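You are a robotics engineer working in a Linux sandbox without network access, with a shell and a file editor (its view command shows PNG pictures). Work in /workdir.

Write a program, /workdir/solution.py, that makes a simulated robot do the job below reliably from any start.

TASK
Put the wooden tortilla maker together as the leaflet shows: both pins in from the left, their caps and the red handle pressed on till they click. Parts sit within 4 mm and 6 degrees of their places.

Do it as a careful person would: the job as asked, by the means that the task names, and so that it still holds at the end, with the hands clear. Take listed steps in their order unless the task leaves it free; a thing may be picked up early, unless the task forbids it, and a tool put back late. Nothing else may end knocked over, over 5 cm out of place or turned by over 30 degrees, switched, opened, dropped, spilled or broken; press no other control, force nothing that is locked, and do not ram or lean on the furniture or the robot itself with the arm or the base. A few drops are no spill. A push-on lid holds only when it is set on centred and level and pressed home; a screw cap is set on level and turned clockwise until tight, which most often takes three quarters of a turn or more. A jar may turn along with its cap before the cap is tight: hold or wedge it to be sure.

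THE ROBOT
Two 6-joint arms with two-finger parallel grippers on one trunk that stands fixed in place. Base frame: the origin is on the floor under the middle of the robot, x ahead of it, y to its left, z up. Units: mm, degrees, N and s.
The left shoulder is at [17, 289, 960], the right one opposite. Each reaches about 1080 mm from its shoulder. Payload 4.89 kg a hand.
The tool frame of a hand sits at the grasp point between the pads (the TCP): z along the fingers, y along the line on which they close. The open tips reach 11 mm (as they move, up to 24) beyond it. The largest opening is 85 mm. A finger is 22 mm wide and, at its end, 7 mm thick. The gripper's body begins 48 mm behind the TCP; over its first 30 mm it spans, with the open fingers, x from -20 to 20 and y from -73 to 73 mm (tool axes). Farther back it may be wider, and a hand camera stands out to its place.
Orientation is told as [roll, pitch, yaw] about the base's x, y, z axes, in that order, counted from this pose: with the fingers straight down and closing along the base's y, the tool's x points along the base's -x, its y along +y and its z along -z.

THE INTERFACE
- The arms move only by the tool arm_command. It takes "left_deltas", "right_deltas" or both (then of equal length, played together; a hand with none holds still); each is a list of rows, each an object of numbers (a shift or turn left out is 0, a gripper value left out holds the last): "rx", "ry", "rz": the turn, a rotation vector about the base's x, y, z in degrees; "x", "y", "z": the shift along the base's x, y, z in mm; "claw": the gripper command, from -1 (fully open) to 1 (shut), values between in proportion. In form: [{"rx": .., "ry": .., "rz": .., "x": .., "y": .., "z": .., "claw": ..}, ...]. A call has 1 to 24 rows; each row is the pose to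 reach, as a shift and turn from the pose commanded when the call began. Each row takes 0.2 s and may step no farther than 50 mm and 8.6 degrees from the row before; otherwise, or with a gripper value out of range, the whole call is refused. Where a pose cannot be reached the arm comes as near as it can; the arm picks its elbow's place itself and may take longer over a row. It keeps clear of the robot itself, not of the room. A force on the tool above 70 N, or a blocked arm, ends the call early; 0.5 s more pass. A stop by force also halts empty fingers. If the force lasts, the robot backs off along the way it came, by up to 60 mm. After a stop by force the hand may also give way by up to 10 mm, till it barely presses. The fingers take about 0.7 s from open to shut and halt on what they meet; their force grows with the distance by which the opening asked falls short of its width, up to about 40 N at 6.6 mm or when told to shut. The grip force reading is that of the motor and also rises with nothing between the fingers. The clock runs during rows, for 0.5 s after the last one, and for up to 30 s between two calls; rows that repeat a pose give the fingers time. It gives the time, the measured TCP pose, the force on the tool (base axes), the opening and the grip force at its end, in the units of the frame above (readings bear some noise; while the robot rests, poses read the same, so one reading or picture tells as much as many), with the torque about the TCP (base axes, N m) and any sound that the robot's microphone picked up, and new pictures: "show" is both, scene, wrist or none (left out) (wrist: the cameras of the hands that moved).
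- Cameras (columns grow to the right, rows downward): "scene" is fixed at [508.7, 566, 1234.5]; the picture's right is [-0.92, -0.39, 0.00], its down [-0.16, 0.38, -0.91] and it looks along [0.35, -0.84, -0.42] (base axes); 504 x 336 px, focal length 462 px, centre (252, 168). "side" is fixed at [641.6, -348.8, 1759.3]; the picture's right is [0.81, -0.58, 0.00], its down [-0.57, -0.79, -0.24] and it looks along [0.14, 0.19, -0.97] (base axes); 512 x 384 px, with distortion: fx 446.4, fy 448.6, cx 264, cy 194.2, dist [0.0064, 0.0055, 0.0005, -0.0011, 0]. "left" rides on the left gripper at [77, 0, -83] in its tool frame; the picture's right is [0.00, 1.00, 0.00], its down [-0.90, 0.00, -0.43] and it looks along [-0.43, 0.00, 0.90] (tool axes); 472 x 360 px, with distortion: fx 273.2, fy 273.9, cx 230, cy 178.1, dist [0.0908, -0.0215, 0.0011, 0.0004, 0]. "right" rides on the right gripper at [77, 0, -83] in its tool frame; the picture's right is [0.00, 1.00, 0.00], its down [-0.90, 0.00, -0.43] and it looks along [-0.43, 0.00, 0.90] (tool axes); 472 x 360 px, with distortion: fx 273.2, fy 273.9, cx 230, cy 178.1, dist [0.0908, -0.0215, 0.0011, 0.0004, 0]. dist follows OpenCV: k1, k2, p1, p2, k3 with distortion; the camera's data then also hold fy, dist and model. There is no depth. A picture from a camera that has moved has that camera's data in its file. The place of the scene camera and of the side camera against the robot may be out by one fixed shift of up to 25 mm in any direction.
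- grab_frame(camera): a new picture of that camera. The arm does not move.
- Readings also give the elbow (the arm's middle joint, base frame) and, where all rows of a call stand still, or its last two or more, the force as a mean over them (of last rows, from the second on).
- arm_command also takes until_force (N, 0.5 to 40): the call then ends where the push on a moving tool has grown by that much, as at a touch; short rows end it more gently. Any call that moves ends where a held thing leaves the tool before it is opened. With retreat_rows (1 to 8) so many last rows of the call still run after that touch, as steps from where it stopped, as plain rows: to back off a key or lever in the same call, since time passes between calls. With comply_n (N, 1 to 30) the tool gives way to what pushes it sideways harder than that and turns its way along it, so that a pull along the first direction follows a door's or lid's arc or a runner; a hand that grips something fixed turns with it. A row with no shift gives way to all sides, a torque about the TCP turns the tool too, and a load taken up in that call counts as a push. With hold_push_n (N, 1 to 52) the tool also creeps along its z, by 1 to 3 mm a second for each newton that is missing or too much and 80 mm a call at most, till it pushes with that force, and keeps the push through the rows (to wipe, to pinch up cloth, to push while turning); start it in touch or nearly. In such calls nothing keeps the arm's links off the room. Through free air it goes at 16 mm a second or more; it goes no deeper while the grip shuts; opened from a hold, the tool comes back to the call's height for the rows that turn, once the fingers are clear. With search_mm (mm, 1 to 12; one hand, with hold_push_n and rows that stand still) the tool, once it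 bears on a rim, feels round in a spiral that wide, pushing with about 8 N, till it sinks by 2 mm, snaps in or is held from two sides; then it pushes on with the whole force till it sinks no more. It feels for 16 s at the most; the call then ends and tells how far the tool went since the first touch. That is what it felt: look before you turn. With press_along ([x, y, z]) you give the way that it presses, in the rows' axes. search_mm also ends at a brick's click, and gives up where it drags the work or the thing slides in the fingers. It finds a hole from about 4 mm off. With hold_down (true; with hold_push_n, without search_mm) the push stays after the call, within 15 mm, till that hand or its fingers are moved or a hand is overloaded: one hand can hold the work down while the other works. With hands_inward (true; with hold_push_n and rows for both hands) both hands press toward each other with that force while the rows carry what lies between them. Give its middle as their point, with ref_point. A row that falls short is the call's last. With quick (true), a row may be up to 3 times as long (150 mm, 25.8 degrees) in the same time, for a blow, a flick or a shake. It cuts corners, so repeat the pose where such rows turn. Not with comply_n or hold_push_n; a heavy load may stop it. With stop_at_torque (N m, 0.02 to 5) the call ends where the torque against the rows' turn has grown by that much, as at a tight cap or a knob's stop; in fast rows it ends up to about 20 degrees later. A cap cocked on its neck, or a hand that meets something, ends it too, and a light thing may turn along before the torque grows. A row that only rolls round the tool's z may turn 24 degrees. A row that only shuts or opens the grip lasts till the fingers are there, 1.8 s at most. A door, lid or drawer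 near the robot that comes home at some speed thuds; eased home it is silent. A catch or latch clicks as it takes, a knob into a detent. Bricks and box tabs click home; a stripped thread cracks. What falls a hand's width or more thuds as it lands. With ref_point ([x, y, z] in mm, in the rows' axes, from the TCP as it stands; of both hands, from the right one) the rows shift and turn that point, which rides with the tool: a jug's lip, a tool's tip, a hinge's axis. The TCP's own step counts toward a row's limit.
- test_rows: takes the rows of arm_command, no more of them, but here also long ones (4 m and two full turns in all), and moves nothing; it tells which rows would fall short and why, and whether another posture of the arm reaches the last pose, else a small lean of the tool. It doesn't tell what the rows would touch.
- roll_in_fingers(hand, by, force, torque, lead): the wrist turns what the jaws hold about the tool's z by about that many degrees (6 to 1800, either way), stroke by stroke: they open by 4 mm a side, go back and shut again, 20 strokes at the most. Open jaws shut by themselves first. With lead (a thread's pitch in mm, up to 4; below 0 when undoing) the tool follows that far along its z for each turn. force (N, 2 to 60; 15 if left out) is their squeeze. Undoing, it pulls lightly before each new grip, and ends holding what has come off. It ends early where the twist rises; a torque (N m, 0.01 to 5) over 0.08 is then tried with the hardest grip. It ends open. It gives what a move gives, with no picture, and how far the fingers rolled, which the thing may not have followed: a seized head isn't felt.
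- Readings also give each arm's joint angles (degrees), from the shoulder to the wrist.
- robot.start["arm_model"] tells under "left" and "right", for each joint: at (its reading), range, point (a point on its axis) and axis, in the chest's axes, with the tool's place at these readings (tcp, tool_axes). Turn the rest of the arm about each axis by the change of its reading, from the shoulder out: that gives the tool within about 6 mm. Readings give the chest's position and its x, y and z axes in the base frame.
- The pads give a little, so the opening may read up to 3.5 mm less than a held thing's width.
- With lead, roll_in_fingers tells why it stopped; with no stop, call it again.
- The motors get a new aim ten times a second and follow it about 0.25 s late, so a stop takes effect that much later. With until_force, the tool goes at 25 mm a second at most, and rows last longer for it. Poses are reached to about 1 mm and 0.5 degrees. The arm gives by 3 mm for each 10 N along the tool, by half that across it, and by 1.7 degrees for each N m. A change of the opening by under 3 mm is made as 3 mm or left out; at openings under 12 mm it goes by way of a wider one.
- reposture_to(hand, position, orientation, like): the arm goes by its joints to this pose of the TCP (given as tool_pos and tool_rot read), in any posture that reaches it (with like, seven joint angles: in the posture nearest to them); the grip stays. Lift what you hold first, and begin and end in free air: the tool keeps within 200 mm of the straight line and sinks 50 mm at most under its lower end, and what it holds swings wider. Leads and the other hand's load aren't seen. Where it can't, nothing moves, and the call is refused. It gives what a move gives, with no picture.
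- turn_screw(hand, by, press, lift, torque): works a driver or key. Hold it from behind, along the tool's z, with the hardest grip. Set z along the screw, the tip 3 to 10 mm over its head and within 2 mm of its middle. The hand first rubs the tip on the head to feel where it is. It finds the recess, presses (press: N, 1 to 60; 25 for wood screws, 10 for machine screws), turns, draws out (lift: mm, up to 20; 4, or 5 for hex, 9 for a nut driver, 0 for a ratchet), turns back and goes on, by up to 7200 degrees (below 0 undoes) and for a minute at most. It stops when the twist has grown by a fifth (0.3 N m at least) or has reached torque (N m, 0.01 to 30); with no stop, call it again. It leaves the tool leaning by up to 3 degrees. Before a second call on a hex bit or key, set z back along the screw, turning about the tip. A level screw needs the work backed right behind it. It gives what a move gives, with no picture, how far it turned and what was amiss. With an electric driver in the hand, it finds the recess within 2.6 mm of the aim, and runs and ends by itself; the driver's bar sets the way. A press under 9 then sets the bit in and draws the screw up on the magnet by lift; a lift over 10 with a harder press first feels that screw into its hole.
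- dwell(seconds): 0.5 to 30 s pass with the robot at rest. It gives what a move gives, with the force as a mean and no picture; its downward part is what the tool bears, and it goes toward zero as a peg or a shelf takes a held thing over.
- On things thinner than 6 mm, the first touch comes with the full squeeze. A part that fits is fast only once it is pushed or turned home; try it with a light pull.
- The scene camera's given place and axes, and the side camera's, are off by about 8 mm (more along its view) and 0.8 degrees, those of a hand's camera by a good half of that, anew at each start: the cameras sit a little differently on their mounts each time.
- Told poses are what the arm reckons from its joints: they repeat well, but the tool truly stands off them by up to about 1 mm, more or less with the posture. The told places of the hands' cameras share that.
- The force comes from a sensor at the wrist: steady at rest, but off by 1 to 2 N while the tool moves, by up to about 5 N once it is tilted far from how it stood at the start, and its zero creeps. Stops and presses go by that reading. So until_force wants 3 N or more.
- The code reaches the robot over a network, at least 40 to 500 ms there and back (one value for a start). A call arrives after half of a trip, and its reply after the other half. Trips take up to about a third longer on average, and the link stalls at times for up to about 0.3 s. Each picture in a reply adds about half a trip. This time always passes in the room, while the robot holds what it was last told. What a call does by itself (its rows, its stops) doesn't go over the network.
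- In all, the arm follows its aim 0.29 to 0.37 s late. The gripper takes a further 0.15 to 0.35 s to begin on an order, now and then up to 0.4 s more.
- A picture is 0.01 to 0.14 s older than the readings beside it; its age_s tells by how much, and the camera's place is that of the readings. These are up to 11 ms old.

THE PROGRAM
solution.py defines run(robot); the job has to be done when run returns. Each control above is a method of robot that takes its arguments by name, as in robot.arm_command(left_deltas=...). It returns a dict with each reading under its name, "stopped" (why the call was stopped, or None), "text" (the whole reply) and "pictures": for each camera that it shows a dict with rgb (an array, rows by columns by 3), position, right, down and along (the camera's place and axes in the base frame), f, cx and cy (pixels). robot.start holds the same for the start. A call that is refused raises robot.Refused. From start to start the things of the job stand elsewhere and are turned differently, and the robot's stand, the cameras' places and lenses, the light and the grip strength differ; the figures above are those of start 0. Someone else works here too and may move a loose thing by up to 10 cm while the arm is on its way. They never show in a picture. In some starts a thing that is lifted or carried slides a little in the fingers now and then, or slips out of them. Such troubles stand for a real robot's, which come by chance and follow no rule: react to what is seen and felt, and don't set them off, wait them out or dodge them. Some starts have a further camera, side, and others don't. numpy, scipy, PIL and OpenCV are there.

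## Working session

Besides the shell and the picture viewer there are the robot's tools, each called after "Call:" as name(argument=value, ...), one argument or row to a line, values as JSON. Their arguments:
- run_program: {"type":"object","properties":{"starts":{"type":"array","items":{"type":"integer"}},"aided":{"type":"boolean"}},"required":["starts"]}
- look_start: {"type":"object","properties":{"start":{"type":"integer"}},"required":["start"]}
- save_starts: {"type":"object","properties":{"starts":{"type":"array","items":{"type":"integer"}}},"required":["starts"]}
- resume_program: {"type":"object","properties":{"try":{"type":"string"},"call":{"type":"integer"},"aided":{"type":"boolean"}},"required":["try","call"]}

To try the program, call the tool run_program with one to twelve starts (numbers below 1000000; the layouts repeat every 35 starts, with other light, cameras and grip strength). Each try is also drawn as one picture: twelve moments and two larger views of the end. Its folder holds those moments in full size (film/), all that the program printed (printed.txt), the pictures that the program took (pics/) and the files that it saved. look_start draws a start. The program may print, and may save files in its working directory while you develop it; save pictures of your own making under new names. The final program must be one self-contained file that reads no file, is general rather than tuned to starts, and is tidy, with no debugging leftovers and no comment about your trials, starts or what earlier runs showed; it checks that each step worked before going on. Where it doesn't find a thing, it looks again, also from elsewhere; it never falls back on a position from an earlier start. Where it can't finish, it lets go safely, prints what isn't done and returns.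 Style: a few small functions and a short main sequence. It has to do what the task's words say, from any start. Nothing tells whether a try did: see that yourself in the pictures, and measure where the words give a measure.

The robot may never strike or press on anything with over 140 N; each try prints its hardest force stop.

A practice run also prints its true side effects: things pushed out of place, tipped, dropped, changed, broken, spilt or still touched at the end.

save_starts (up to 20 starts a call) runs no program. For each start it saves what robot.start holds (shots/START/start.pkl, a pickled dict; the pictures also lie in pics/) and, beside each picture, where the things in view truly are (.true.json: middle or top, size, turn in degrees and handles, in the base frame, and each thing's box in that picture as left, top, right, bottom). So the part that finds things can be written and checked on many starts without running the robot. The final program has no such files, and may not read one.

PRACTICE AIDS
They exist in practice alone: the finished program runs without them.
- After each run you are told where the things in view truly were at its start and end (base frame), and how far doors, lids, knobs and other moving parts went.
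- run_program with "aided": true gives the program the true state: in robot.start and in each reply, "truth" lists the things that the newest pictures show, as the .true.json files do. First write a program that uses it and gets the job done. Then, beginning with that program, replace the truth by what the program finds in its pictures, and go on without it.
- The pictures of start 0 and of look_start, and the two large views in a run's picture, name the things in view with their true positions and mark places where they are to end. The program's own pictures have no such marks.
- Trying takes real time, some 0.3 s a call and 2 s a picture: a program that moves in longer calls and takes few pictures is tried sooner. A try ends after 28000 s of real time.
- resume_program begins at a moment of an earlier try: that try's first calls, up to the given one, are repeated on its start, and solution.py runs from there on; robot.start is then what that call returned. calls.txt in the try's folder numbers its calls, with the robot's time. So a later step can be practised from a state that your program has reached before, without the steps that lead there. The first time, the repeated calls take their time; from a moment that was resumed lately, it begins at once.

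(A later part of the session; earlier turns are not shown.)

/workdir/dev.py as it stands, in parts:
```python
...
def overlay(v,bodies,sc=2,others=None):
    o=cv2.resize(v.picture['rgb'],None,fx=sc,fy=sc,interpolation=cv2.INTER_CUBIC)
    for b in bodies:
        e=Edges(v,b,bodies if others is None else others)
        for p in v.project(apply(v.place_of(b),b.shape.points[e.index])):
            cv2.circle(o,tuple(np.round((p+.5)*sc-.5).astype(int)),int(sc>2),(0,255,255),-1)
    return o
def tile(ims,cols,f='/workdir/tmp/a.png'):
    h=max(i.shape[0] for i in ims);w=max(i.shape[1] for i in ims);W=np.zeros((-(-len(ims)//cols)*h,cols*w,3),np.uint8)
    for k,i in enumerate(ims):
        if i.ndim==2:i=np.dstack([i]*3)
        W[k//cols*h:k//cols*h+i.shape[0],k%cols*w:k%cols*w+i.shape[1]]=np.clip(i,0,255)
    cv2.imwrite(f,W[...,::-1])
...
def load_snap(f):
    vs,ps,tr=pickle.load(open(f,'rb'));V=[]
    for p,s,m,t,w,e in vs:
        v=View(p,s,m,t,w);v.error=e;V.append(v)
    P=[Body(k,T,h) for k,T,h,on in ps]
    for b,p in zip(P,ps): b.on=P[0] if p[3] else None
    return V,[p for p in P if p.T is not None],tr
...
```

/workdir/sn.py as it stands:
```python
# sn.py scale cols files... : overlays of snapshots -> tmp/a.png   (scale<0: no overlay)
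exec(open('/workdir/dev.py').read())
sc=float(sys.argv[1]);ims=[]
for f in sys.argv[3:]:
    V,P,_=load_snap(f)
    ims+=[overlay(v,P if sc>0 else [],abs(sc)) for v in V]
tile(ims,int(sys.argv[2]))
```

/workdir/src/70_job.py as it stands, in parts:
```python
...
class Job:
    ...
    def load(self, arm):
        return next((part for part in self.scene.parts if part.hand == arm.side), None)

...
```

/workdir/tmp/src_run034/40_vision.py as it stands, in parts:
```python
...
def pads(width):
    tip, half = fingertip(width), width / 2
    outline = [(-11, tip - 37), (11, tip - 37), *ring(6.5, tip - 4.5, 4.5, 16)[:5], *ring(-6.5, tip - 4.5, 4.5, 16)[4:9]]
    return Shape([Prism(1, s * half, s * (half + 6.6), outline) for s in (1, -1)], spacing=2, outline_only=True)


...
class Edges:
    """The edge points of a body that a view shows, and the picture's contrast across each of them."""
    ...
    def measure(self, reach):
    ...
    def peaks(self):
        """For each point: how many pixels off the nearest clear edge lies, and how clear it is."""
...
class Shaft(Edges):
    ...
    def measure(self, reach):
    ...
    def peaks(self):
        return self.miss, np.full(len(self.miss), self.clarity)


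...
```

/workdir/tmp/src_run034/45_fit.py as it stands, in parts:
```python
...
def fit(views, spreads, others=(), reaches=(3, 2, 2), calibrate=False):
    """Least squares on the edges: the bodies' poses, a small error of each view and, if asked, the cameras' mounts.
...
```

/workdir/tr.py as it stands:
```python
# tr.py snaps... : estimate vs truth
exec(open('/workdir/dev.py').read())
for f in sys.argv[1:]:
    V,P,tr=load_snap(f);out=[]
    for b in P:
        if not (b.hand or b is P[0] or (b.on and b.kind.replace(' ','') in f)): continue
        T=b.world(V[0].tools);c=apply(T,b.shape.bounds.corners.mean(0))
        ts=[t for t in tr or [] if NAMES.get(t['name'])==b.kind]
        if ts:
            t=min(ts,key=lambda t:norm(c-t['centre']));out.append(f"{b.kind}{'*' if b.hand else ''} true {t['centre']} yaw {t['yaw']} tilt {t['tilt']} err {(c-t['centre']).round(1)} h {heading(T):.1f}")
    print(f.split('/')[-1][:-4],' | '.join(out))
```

View /workdir/tmp/a.png

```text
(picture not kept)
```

```bash
cd /workdir; grep -h "hover long pin\|hover short pin" runs/03*/log.txt | awk '{print $3,$5}' | sort | awk '{a[$1]=a[$1]" "$2} END{for(k in a)print k,a[k]}' | cut -c1-400; grep -v "found\|ways\|vantage\|CHECKPOINT" runs/036_start97/log.txt | cut -c1-200 | sed -n 8,60p
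```

```text
short  0.27 0.33 0.33 0.34 0.36 0.37 0.38 0.38 0.38 0.41 0.42 0.43 0.44 0.44 0.46 0.46 0.47 0.47 0.48 0.48 0.48 0.48 0.49 0.49 0.5 0.5 0.5 0.51 0.51 0.51 0.52 0.52 0.52 0.52 0.52 0.52 0.52 0.52 0.53 0.54 0.54 0.55 0.56 0.56 0.56 0.57 0.57 0.57 0.57 0.58 0.58 0.58 0.59 0.59 0.6 0.6 0.6 0.61 0.61 0.62 0.62 0.64 0.64 0.64 0.66
long  0.6 0.62 0.63 0.64 0.64 0.66 0.66 0.68 0.69 0.69 0.69 0.7 0.7 0.7 0.7 0.71 0.71 0.71 0.71 0.72 0.72 0.73 0.74 0.74 0.75 0.75 0.75 0.75 0.76 0.78 0.78 0.79 0.8 0.8 0.8 0.8 0.81 0.81 0.82 0.83 0.84 0.86 0.87
[119] lead (-0.1 0.0 6.6 | 0.2 0.2 0.0) [-0.9  1.1 -1.5] 18.0
[123] plan top board right (80.1 0.0 39.0 | 0.0 -10.0 0.0) 85 [0. 0. 0.] [0. 0. 0.]
[131] hover top board 0.73 (-0.5 0.5 0.0 | 0.0 0.0 -0.0)
[139] gripped 68.0 [-0.74 -0.42  0.71] 35.8 (0.1 -0.1 -0.1 | 0.2 -0.0 -0.1)
[151]   base (0.3 -0.3 0.0 | 0.0 0.0 0.0) [0.75 0.7 ]
[151]   locate top board 0.67 (-0.2 0.1 -0.4 | -0.0 -0.0 0.2) 0.60 (-0.1 0.1 -0.4 | -0.0 -0.0 0.2)
[151] aim (0.1 0.8 39.7 | 0.2 -0.2 -0.1)
[154] lead (-0.2 -0.1 -0.3 | 0.2 -0.2 -0.1) [-1.   0.7 -4.1] 68.0
[156]   base (0.5 -0.1 0.0 | 0.0 0.0 -0.1) [0.6  0.71]
[156]   locate top board 0.69 (-0.3 0.1 0.1 | -0.2 0.1 0.0) 0.62 (-0.3 0.2 0.1 | -0.2 0.1 0.0)
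[156] aim (0.1 -0.0 -0.2 | 0.3 -0.1 -0.1)
[158] lead (0.1 -0.0 -0.1 | 0.3 -0.1 -0.1) [-1.   0.7 -4. ] 68.0
[168] lead (1.7 0.3 0.8 | -0.2 -0.2 0.0) [ 2.3  1.4 -3. ] 68.0
[174]   base (0.5 0.1 0.0 | 0.0 0.0 0.0) [0.55 0.57]
[174]   locate top board 0.71 (-0.2 0.6 0.0 | 0.0 0.0 0.1) 0.63 (-0.2 0.7 -0.1 | -0.2 0.1 0.1)
[174] CHECK top board 0.71 (-0.2 0.6 0.0 | 0.0 0.0 0.1)
[174] plan long pin left (101.3 0.0 21.0 | 0.0 -10.0 0.0) 30 [0. 0. 0.] [7. 0. 0.]
[184] hover long pin 0.62 (1.2 0.4 0.0 | 0.0 -0.0 -0.6)
[193] gripped 7.9 [0.25 0.06 0.31] 35.4 (-0.3 -0.1 0.2 | -0.0 -0.1 -0.1)
[203]   base (0.4 -0.2 0.0 | 0.0 0.0 -0.0) [0.56 0.75]
[203]   locate long pin 0.17 (-0.2 0.0 -0.4 | -0.0 -0.9 -0.2) 0.80 (0.6 0.1 1.2 | 0.1 -6.1 -0.3) 0.83 (0.8 0.0 1.3 | 0.0 -6.4 0.0)
[208]   locate long pin 0.33 (0.1 0.0 -0.4 | -0.1 -2.3 -0.4) 0.80 (0.7 0.0 1.1 | 0.0 -6.5 0.1) 0.80 (0.7 0.0 1.1 | -0.0 -6.4 0.0) 0.78 (0.7 0.0 1.2 | 0.0 -6.4 0.1)
[208] aim (1.9 5.1 26.8 | 0.2 -6.4 -0.2)
[212] lead (-0.0 -0.2 -0.1 | -0.2 -0.2 0.1) [ 0.2  0.  -0.2] 7.9
[214]   base (-0.6 -1.5 0.0 | 0.0 0.0 -0.1) [0.65 0.76]
[214]   locate long pin 0.78 (-0.5 0.0 0.1 | -0.0 0.2 -0.0) 0.72 (-1.4 0.0 -0.0 | -0.1 0.2 0.1) 0.76 (-1.4 0.0 -0.7 | -0.0 1.1 -0.0)
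[214] aim (-0.8 -0.3 0.4 | -0.2 0.1 0.2)
[216] lead (0.1 -0.1 -0.2 | -0.2 0.1 0.2) [ 0.   0.1 -0.5] 7.9
[227]   ! right ['stopped in row 8 (right hand): UF']
[227] touch (0.3 -0.1 -0.4 | 0.3 0.2 -0.1)
[234]   ! left ['stopped in row 24 (left hand): the held thing left the tool; the commanded pose is now the measured one']
[234] lead (-17.4 0.3 2.4 | -0.2 0.2 0.3) [0.4 0.1 1.2] 0.0
[234] TROUBLE the long pin has slipped out of the fingers 78
[288] plan long pin left (105.0 0.0 19.5 | 0.0 0.0 0.0) 30 [0. 0. 0.] [21.  0.  0.]
[305] hover long pin 0.86 (-16.9 17.1 -0.5 | 0.0 -0.0 -0.8)
[305] TROUBLE the long pin is no longer where it was 103
[352] plan long pin left (108.7 0.0 21.0 | 0.0 10.0 0.0) 30 [0. 0. 0.] [35.  0.  0.]
[369] hover long pin 0.66 (-13.7 20.2 -0.4 | 0.1 -0.0 -2.1)
[369] TROUBLE the long pin is no longer where it was 124
[419] plan long pin left (105.0 0.0 19.5 | 0.0 0.0 0.0) 30 [0. 0. 0.] [21.  0.  0.]
[436] hover long pin 0.87 (-15.9 13.9 -0.4 | 0.0 -0.0 -0.7)
[436] TROUBLE the long pin is no longer where it was 145
[483] plan long pin left (108.7 0.0 21.0 | 0.0 10.0 0.0) 30 [0. 0. 0.] [35.  0.  0.]
[499] hover long pin 0.71 (-14.0 16.4 -0.4 | 0.0 -0.0 -0.7)
[499] TROUBLE the long pin is no longer where it was 166
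[547] plan long pin left (105.0 0.0 19.5 | 0.0 0.0 0.0) 30 [0. 0. 0.] [21.  0.  0.]
[564] hover long pin 0.84 (-17.5 21.1 -0.5 | 0.1 0.0 -2.2)
[564] TROUBLE the long pin is no longer where it was 187
[613] plan long pin left (108.7 0.0 21.0 | 0.0 10.0 0.0) 30 [0. 0. 0.] [35.  0.  0.]
[632] hover long pin 0.75 (-13.9 12.7 -0.4 | 0.0 0.0 -0.6)
[632] TROUBLE the long pin is no longer where it was 208
[679] plan long pin left (105.0 0.0 19.5 | 0.0 0.0 0.0) 30 [0. 0. 0.] [21.  0.  0.]
[698] hover long pin 0.71 (-11.9 16.3 -0.3 | 0.0 -0.0 -0.7)
```

```bash
cd /workdir; ls runs/036_start97 | tr '\n' ' '; python - <<'E'
exec(open('dev.py').read())
for f in sorted(glob.glob('runs/036_start97/s0[12]*.pkl'))[:9]:
    V,P,tr=load_snap(f)
    print(f[-20:],[(t['name'],t['centre'],t['yaw'],t['tilt']) for t in tr if t['name'] in('long pin','bottom board')])
E
sed -n 74,86p runs/036_start97/calls.txt | cut -c1-200
```

```text
calls.txt cp_0.pkl cp_1.pkl cp_2.pkl cp_t103.pkl cp_t124.pkl cp_t145.pkl cp_t166.pkl cp_t187.pkl cp_t208.pkl cp_t229.pkl cp_t29.pkl cp_t78.pkl film film.png log.txt pics printed.txt s001_survey.pkl s002_hover.pkl s003_lost.pkl s004_seek.pkl s005_hover.pkl s006_topboard.pkl s007_topboard.pkl s008_topboard.pkl s009_hover.pkl s010_longpin.pkl s011_longpin.pkl s012_longpin.pkl s013_survey.pkl s014_hover.pkl s015_survey.pkl s016_hover.pkl s017_survey.pkl s018_hover.pkl s019_survey.pkl s020_hover.pkl s021_survey.pkl s022_hover.pkl s023_survey.pkl s024_hover.pkl s025_survey.pkl s026_hover.pkl solution.py t97/s010_longpin.pkl [('bottom board', [949.0, -229.0, 788.0], -80.0, 0), ('long pin', [817.0, -57.0, 813.0], -31.0, 84)]
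t97/s011_longpin.pkl [('bottom board', [949.0, -229.0, 788.0], -80.0, 0), ('long pin', [817.0, -57.0, 813.0], -31.0, 84)]
t97/s012_longpin.pkl [('bottom board', [949.0, -229.0, 788.0], -80.0, 0), ('long pin', [817.0, -56.0, 777.0], 10.0, 90)]
rt97/s013_survey.pkl [('bottom board', [949.0, -228.0, 788.0], -80.0, 0), ('long pin', [825.0, -99.0, 773.0], -33.0, 87)]
art97/s014_hover.pkl [('bottom board', [949.0, -228.0, 788.0], -80.0, 0), ('long pin', [825.0, -99.0, 773.0], -33.0, 87)]
rt97/s015_survey.pkl [('bottom board', [949.0, -228.0, 788.0], -80.0, 0), ('long pin', [825.0, -99.0, 773.0], -33.0, 87)]
art97/s016_hover.pkl [('bottom board', [949.0, -228.0, 788.0], -80.0, 0), ('long pin', [825.0, -99.0, 773.0], -33.0, 87)]
rt97/s017_survey.pkl [('bottom board', [949.0, -228.0, 788.0], -80.0, 0), ('long pin', [825.0, -99.0, 773.0], -33.0, 87)]
art97/s018_hover.pkl [('bottom board', [949.0, -228.0, 788.0], -80.0, 0), ('long pin', [825.0, -99.0, 773.0], -33.0, 87)]
74 218.9 s arm_command
75 221.3 s arm_command
76 224.4 s arm_command
77 226.9 s arm_command
78 233.7 s arm_command
79 235.6 s arm_command
80 237.2 s arm_command
81 239.4 s arm_command
82 244.6 s arm_command
83 247.9 s arm_command
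84 250.0 s arm_command
85 251.5 s arm_command
86 254.3 s arm_command
```

```bash
cd /workdir; grep "found long" runs/036_start97/log.txt | head -4; grep -v "found\|ways\|vantage\|CHECKPOINT\|  base\|  back" runs/036_start89/log.txt | cut -c1-190 | sed -n '26,135p'
```

```text
[42] found long pin 0.6 (array([ 714., -103.]), -89)
[288] found long pin 0.21 (array([ 848., -151.]), 100)
[352] found long pin 0.17 (array([ 849., -141.]), 101)
[419] found long pin 0.3 (array([ 845., -151.]), 100)
[192] out 0.5 [0.  1.  0.4] [-1.1 -0.4  1.7]
[216] TROUBLE the cap is no longer where it was 75
[254] drag (845.0 -260.0 740.0 | 0.0 0.0 -0.0) bottom board
[254] plan bottom board right (94.0 -25.0 83.2 | 0.0 0.0 90.0) 54 [0. 0. 0.] [0. 0. 0.]
[291] hover bottom board 0.31 (-1.5 -1.8 0.0 | 0.0 0.0 -0.1)
[299] gripped 0.0 [0.71 0.52 0.79] 35.1 (0.2 0.1 -0.2 | 0.0 0.1 -0.2)
[299] TROUBLE the fingers missed the bottom board 101
[386] plan cap right (-7.7 0.0 18.0 | 0.0 -10.0 0.0) 40 [0. 0. 0.] [0. 0. 0.]
[395] hover cap 0.73 (1.8 0.0 0.0 | 0.0 0.0 1.2)
[402] gripped 18.1 [0.25 0.54 0.78] 43.6 (-0.1 0.4 0.1 | 0.0 -0.1 0.1)
[411]   locate cap 0.42 (0.5 -0.0 -0.2 | -0.0 -0.2 -0.0) 0.43 (1.5 -0.4 0.2 | -0.1 -1.1 -0.3)
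[411] aim (-6.0 -3.4 39.5 | -0.0 -1.1 0.7)
[414] lead (-0.1 -0.3 0.2 | -0.2 -0.1 0.2) [0.5 1.  0.8] 18.1
[415]   locate cap 0.36 (0.1 -0.1 -0.3 | -0.0 0.2 -0.0) 0.39 (1.0 -0.1 -1.4 | -0.0 -0.0 -0.3)
[415] aim (1.7 0.2 1.4 | -0.2 -0.2 0.5)
[417] lead (0.1 -0.1 -0.1 | 0.3 -0.1 -0.0) [0.1 0.8 1.6] 18.1
[426]   ! left ['stopped in row 8 (left hand): UF']
[426] touch (0.5 0.4 0.4 | -0.1 0.1 -0.2)
[429] lead (-1.9 -0.0 0.4 | 0.3 0.1 0.1) [ 1.4 -3.   0.7] 18.1
[440]   ! right ['stopped in row 7 (right hand): UF']
[440] touch (-0.1 0.1 0.1 | 0.1 0.0 0.1)
[445]   ! right ['heard: snap']
[445]   press 7.5 [  0.1  -15.66   1.11] [-3.99 17.23  2.36] True
[453] plan block right (0.0 0.0 27.5 | 0.0 0.0 90.0) 50 [0. 0. 0.] [0. 0. 0.]
[468] hover block 0.59 (4.5 2.3 0.0 | 0.0 0.0 0.2)
[475] gripped 28.1 [0.04 0.87 1.  ] 44.2 (0.2 0.7 -0.2 | -0.2 0.0 -0.0)
[491]   locate top board 0.59 (0.2 -0.3 0.0 | 0.0 0.0 0.3) 0.52 (0.2 -0.5 0.0 | 0.0 0.0 0.5)
[491]   locate block 0.37 (-0.4 -0.2 0.2 | -0.0 -0.0 0.2) 0.33 (2.8 -0.4 -1.6 | -0.3 4.3 -0.2)
[491] aim (-0.5 -0.9 39.9 | 0.2 0.1 -0.7)
[494] lead (0.1 -0.3 -0.2 | -0.3 0.0 -0.2) [ 0.5  1.2 -0.1] 28.1
[495]   locate top board 0.56 (0.4 -0.1 0.0 | 0.0 0.0 0.0) 0.48 (0.4 -0.4 0.0 | 0.0 0.0 0.0)
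[495]   locate block 0.40 (-0.0 0.2 -0.6 | -0.0 0.2 -0.3) 0.30 (3.1 -0.1 -1.8 | -0.4 4.1 -1.1)
[495] aim (0.7 0.6 0.5 | -0.5 0.1 0.2)
[497] lead (0.2 0.1 0.1 | 0.0 0.2 0.2) [0.6 0.9 0.3] 28.1
[499]   ! right ['stopped in row 7 (right hand): UF']
[499] lead (0.1 0.2 15.5 | 0.0 0.2 0.2) [0.1 1.6 1.7] 28.1
[500] search 1 (0.6 0.1 15.5 | -0.1 0.1 0.2) [-1.25  1.41  8.06]
[506]   ! right ['the right tool went since the first touch: [-1.0, 3.1, -15.0]', 'stopped in row 4 (right hand): it sank and bears again, or is held from two sides; the commanded pose is no
[506] search 0 (-0.0 3.0 0.5 | -0.6 -0.5 0.4) [-0.27  0.56  7.46]
[510]   locate block 0.51 (-0.3 1.5 0.0 | 0.0 0.0 0.5) 0.37 (-0.8 1.9 0.5 | -0.6 4.4 -0.1)
[510] CHECK block 0.51 (-0.3 1.5 0.0 | 0.0 0.0 0.5)
[510] drag (785.0 -220.0 740.0 | 0.0 0.0 -0.0) bottom board
[510] plan bottom board right (94.0 0.0 69.9 | 0.0 0.0 0.0) 85 [0. 0. 0.] [0. 0. 0.]
[523] hover bottom board 0.41 (1.6 -5.4 0.0 | 0.0 0.0 0.8)
[531] gripped 64.4 [-1.11  4.33  2.4 ] 42.3 (-0.2 2.0 -1.0 | -0.1 -0.0 0.7)
[540] dragged (-1.4 -0.5 -0.6 | -0.1 -0.0 0.6) [-2.9  1.1  0.3] 64.0
[545] slid 0.29 (0.2 -4.3 0.6 | 0.1 -0.0 1.3)
[545] TROUBLE the bottom board did not slide all the way 195
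[582] plan lever right (-75.0 0.0 15.7 | 0.0 0.0 0.0) 46 [0. 0. 0.] [0. 0. 0.]
[620] hover lever 0.76 (-2.3 1.5 0.0 | 0.0 0.0 0.2)
[627] gripped 24.1 [0.06 1.15 0.43] 43.6 (-0.1 -0.2 0.0 | -0.0 0.1 0.2)
[636]   locate lever 0.55 (-0.9 -0.3 -0.2 | -0.1 -0.1 -0.5) 0.50 (-1.1 -0.4 -0.0 | -0.3 -0.3 -0.4)
[636] aim (-0.1 -0.1 40.1 | 0.3 0.2 0.2)
[639] lead (-0.0 0.9 0.2 | -0.2 0.1 0.3) [0.8 0.6 0.2] 24.1
[640]   locate lever 0.59 (-0.1 -0.1 -0.0 | -0.1 0.3 0.1) 0.52 (-0.1 -0.3 0.2 | -0.3 0.4 0.2)
[640] aim (0.4 -0.2 -0.0 | -0.1 0.3 0.3)
[642] lead (0.3 -0.2 0.5 | 0.0 -0.2 -0.2) [0.1 0.9 0. ] 24.1
[655] lead (-0.1 -0.7 1.0 | -0.1 -0.0 -0.2) [-0.5  1.   2.3] 24.1
[660]   locate lever 0.67 (-0.1 -1.0 0.0 | 0.0 0.0 -0.2) 0.71 (1.4 -2.1 -1.0 | -4.5 -0.2 0.2)
[660] CHECK lever 0.71 (1.4 -2.1 -1.0 | -4.5 -0.2 0.2)
[660] plan short pin right (15.0 0.0 18.0 | 0.0 0.0 0.0) 30 [0. 0. 0.] [0. 0. 0.]
[671] hover short pin 0.34 (-1.3 -14.4 -0.1 | 0.2 0.0 -2.4)
[671] TROUBLE the short pin is no longer where it was 238
[708] plan short pin right (15.0 0.0 18.0 | 0.0 0.0 0.0) 30 [0. 0. 0.] [0. 0. 0.]
[745] hover short pin 0.5 (-0.4 -9.0 -0.0 | 0.0 0.0 -0.2)
[752] gripped 7.8 [0.26 0.11 1.18] 44.0 (0.2 0.0 -0.3 | -0.1 0.1 -0.1)
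[763] lead (-0.3 -0.1 1.8 | 0.1 0.1 -0.2) [-0.2  0.6  3.8] 7.8
[766] plan short pin left (15.0 0.0 18.0 | 0.0 0.0 0.0) 30 [0. 0. 0.] [35.  0.  0.]
[776] hover short pin 0.46 (-1.4 0.7 -0.1 | -0.0 0.0 0.0)
[784] gripped 8.1 [0.64 1.14 0.36] 43.8 (-0.2 -0.1 -0.4 | -0.2 -0.0 0.1)
[794]   locate short pin 0.51 (0.5 0.0 0.1 | -0.0 -0.3 -0.0) 0.45 (0.8 0.1 -0.4 | 0.0 -0.5 -0.2) 0.50 (1.1 0.0 -1.8 | -0.0 -3.4 0.1)
[794] aim (1.0 19.3 34.9 | -0.1 -0.4 0.2)
[797] lead (-0.2 0.4 -0.3 | -0.3 0.0 -0.0) [1.1 1.2 1.8] 8.1
[798]   locate short pin 0.65 (-0.2 -0.1 0.0 | -0.0 -0.2 -0.1) 0.59 (-0.6 -0.1 0.6 | -0.1 -0.6 -0.2) 0.61 (-0.5 -0.1 0.5 | -0.0 -0.6 -0.2)
[798] aim (0.7 0.3 -0.4 | -0.3 -0.1 0.2)
[800] lead (-0.3 -0.0 -0.2 | 0.2 0.0 0.1) [1.1 1.3 1.6] 8.1
[809]   ! right ['stopped in row 6 (right hand): UF']
[809] touch (-2.3 -0.6 -0.0 | 0.1 0.2 -0.0)
[814]   ! left ['stopped in row 23 (left hand): UF']
[814] lead (-32.6 1.1 -0.6 | 0.3 0.5 0.1) [1.  1.5 1.8] 8.1
[818] lead (-1.2 -1.1 0.5 | -0.1 -0.3 0.0) [1.1 0.4 1.3] 8.1
[826] lead (-10.7 1.0 -2.5 | -0.1 1.0 0.1) [ 0.3 23.3  0.9] 7.8
[834] lead (-0.4 -0.9 0.1 | 0.0 -0.5 -0.0) [0.8 0.4 1.5] 7.8
[843] lead (-1.5 -1.6 -1.0 | 0.0 -0.4 -0.1) [ 1.5  1.3 -0.7] 7.8
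[852]   ! left ['stopped in row 9 (left hand): UF']
[852] TROUBLE the left hand met something 299
[944]   ! right ['stopped in row 6 (right hand): UF']
[944] touch (-1.8 -0.5 0.1 | 0.1 0.1 -0.0)
[953]   ! left ['stopped in row 10 (left hand): UF']
[953] TROUBLE the left hand met something 331
[1043]   ! right ['stopped in row 6 (right hand): UF']
[1043] touch (-1.1 -0.1 -0.1 | 0.1 0.2 0.1)
[1052]   ! left ['stopped in row 10 (left hand): UF']
[1052] TROUBLE the left hand met something 363
[1143]   ! right ['stopped in row 10 (right hand): UF']
[1143] touch (3.4 -0.5 0.2 | 0.1 0.2 -0.3)
[1152]   ! left ['stopped in row 10 (left hand): UF']
[1152] TROUBLE the left hand met something 395
[1242]   ! right ['stopped in row 6 (right hand): UF']
[1242] touch (-1.5 -0.4 -0.0 | 0.1 0.2 -0.1)
[1252]   ! left ['stopped in row 9 (left hand): UF']
[1252] TROUBLE the left hand met something 427
[1342]   ! right ['stopped in row 6 (right hand): UF']
[1342] touch (-1.0 -0.2 0.2 | 0.0 0.0 -0.1)
[1351]   ! left ['stopped in row 10 (left hand): UF']
[1351] TROUBLE the left hand met something 459
[1442]   ! right ['stopped in row 9 (right hand): UF']
[1442] touch (1.4 -0.3 0.3 | 0.1 0.2 0.0)
[1451]   ! left ['stopped in row 9 (left hand): the force on the tool passed its limit at 70 N (the readings are from after the stop); the commanded pose is now the measured one']
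[1451] TROUBLE the left hand met something 491
```

```bash
cd /workdir; head -24 runs/036_start89/log.txt | grep -v ways | cut -c1-160; python - <<'E'
exec(open('dev.py').read())
for f in sorted(glob.glob('runs/03[46]_start*/cp_1.pkl')):
    ps,m,fx,_=pickle.load(open(f,'rb'));print(f[5:-9],m['left'].round(1),m['right'].round(1))
E
python tr.py runs/036_start89/s0*shortpin* ; ls runs/036_start89 | grep "^s0" | tr '\n' ' '; python sn.py 1 3 runs/036_start89/s001*
```

```text
[0] CHECKPOINT 0 None
[37] found bottom board 0.31 (array([ 846., -300.]), 3)
[37] found top board 0.43 (array([968., -66.]), -175)
[37] found lever 0.48 (array([ 987., -433.]), 0)
[37] found handle 0.39 (array([ 819., -564.]), -101)
[37] found block 0.58 (array([708., -14.]), 172)
[37] found cap 0.38 (array([ 819., -491.]), 50)
[37] found cap 0.31 (array([ 710., -422.]), 100)
[37] found long pin 0.51 (array([ 683., -187.]), -84)
[37] found short pin 0.5 (array([ 894., -493.]), -84)
[37] CHECKPOINT 1 18
[37] plan top board right (125.0 0.0 44.5 | 0.0 0.0 90.0) 38 [0. 0. 0.] [0. 0. 0.]
[76] hover top board 0.47 (3.2 1.4 0.0 | 0.0 0.0 0.4)
[84] gripped 18.1 [0.5  0.08 0.88] 44.0 (0.2 -0.1 -0.2 | 0.0 -0.1 0.1)
[91] vantage left 0.0 30 0 50
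[97]   base (-3.2 7.0 0.0 | 0.0 0.0 -0.1) [0.3  0.66]
[97]   locate top board 0.56 (0.4 -0.2 -0.6 | 0.4 0.3 -0.2) 0.48 (0.3 -0.2 -0.7 | 0.4 0.3 -0.1)
[97] aim (4.2 -8.5 39.8 | -0.2 -0.3 0.0)
[100] lead (0.2 -0.4 -0.2 | -0.2 0.0 0.0) [ 0.4 -0.4 -3.4] 18.1
[101]   base (0.1 -0.4 0.0 | 0.0 0.0 0.1) [0.28 0.68]
034_start71 [-1.7 -1.5 -1.7  0.2  0.1 -0.3] [ 1.  -2.7 -3.7  0.3  0.1 -0.1]
034_start76 [-0.9  2.8 -0.8  0.   0.1 -0. ] [ 0.6 -2.5  7.   0.1  0.1 -0.4]
034_start78 [1.3 2.  5.3 0.4 0.2 0.2] [-1.3  0.3  7.2 -0.   0.7 -0. ]
034_start79 [-0.4 -2.   7.4 -0.4 -0.6 -0.7] [ 2.9 -1.2 -8.   0.5 -0.4  0.3]
034_start80 [-3.1  2.5 -7.4 -0.2  0.4  0.3] [-4.1 -0.5 -1.3 -0.3 -0.1  0.1]
034_start81 [ 1.   2.1 -5.4 -0.2 -0.4  0.3] [ 2.7  2.2 -4.3  0.  -0.1  0. ]
034_start82 [-0.8 -5.2  2.4 -0.4  0.3 -0.1] [ -4.8   3.  -10.6  -0.3  -0.1   0.9]
034_start83 [ 3.6 -2.2 12.9  0.1  0.3 -0.1] [-2.8  1.6  8.  -0.1  0.2 -0.2]
034_start84 [-4.4 -1.2  0.  -0.7 -0.1 -0. ] [ 0.   1.9 -4.5 -0.   0.4 -0.4]
034_start87 [ 2.5 -5.5  5.4 -0.1 -0.1 -0.1] [-0.7 -1.7 -4.4  0.4  0.3  0. ]
034_start88 [-1.3  1.5 -1.7 -0.3 -0.  -0.1] [-1.9  1.9  1.7  0.   0.3 -0.2]
034_start90 [-3.8 -0.9  7.3 -0.4  0.4 -0.2] [-2.   2.4 -3.5  0.  -0.1  0.1]
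036_start102 [ 2.4  0.2 -0.5 -0.1 -0.5  0.2] [ 0.3 -0.4  3.5  0.1  0.1 -0.3]
036_start104 [ 0.8 -3.5  5.4  0.6  0.1 -0.3] [-1.  -2.4 -7.4  0.1  0.5  0.3]
036_start86 [-2.8  5.1 -2.1 -0.3  0.1  0.2] [ 0.  -4.1 -5.6 -0.3  0.2 -0.1]
036_start89 [ 1.9 -2.  -8.2 -0.  -0.4 -0.1] [ 1.7  1.3 -6.6  0.3  0.1 -1. ]
036_start91 [-1.4 -0.7  3.7  0.2  0.1  0.2] [-1.5  0.8 -7.9  0.3  0.6 -0.2]
036_start92 [-3.1  3.4 -2.8 -0.3 -0.3  0.1] [ -1.    0.1 -12.6  -0.2   0.1  -0.8]
036_start93 [ 0.4 -2.6  5.5 -0.2  0.3 -0.1] [ -3.3   2.4 -10.   -0.2   0.1   0.6]
036_start94 [-2.7  3.7 -4.8 -0.4  0.3  0.2] [ 0.1  0.3 -1.6  0.1 -0.3 -0.5]
036_start95 [0.9 3.7 0.3 0.  0.2 0. ] [ 3.2 -1.9 -0.4  0.1  0.2 -0.4]
036_start96 [ 3.8 -1.5  2.2 -0.2 -0.4 -0.5] [ 1.2 -0.6 -3.6 -0.   0.3  0.2]
036_start97 [-1.8 -2.7  2.  -0.1 -0.3  0.4] [-1.7  0.1  1.6 -0.1 -0.6 -0.4]
036_start99 [-1.  -0.4  1.3 -0.  -0.4 -0.4] [ 3.6  1.1 -3.7  0.1  0.2 -0.4]
s033_shortpin bottom board true [782.0, -222.0, 788.0] yaw -89.0 tilt 0 err [6.5 1.5 1.6] h 1.4 | short pin* true [877.0, -124.0, 860.0] yaw 1.0 tilt 90 err [-0.7  2.6 -1. ] h -88.6
s034_shortpin bottom board true [782.0, -222.0, 788.0] yaw -89.0 tilt 0 err [6.2 2.4 1.6] h 1.3 | short pin* true [881.0, -122.0, 820.0] yaw 2.0 tilt 90 err [-0.1  1.8 -0.8] h -88.7
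s001_survey.pkl s002_hover.pkl s003_topboard.pkl s004_topboard.pkl s005_topboard.pkl s006_hover.pkl s007_longpin.pkl s008_longpin.pkl s009_mouth.pkl s010_survey.pkl s011_hover.pkl s012_survey.pkl s013_mouth.pkl s014_hover.pkl s015_cap.pkl s016_cap.pkl s017_hover.pkl s018_topboard.pkl s019_block.pkl s020_topboard.pkl s021_block.pkl s022_block.pkl s023_hover.pkl s024_survey.pkl s025_hover.pkl s026_lever.pkl s027_lever.pkl s028_lever.pkl s029_hover.pkl s030_survey.pkl s031_hover.pkl s032_hover.pkl s033_shortpin.pkl s034_shortpin.pkl s035_survey.pkl s036_survey.pkl s037_survey.pkl s038_survey.pkl s039_survey.pkl s040_survey.pkl 
```

View /workdir/tmp/a.png

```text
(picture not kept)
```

```bash
cd /workdir; cat > tmp/cal0.py <<'E'
exec(open('/workdir/dev.py').read())
def fresh(f):
    V,P,tr=load_snap(f);M={'left':np.zeros(6),'right':np.zeros(6)};old={v.side:v.mount for v in V}
    for v in V: v.mount=M[v.side];v.error=np.zeros(6)
    return V,P,tr,M,old
def padq(V,s):
    hit=tot=0
    for v in V:
        if v.side==s:
            e=Edges(v,v.pads[s],());e.measure(2);m,c=e.peaks();hit+=(c*np.exp(-m**2)).sum();tot+=len(m)
    return hit/tot
E
python - <<'E'
exec(open('/workdir/tmp/cal0.py').read())
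V,P,tr,M,old=fresh('runs/036_start89/s001_survey.pkl')
ims=[overlay(V[3],[V[3].pads['right']],2,[])[400:]]
fit(V,{},reaches=(22,16,12,8,5,3,2),calibrate=True)
print(M,padq(V,'left'),padq(V,'right'))
ims+=[overlay(V[3],[V[3].pads['right']],2,[])[400:],overlay(V[6],[V[6].pads['left']],2,[])[400:]]
tile(ims,1)
E
```

```text
{'left': array([ 1.33, -1.92, -8.05, -0.01, -0.12, -0.02]), 'right': array([ 1.56,  0.01, -4.71, -0.05, -0.17, -1.54])} 0.7056399292130381 0.38084163594429515
```

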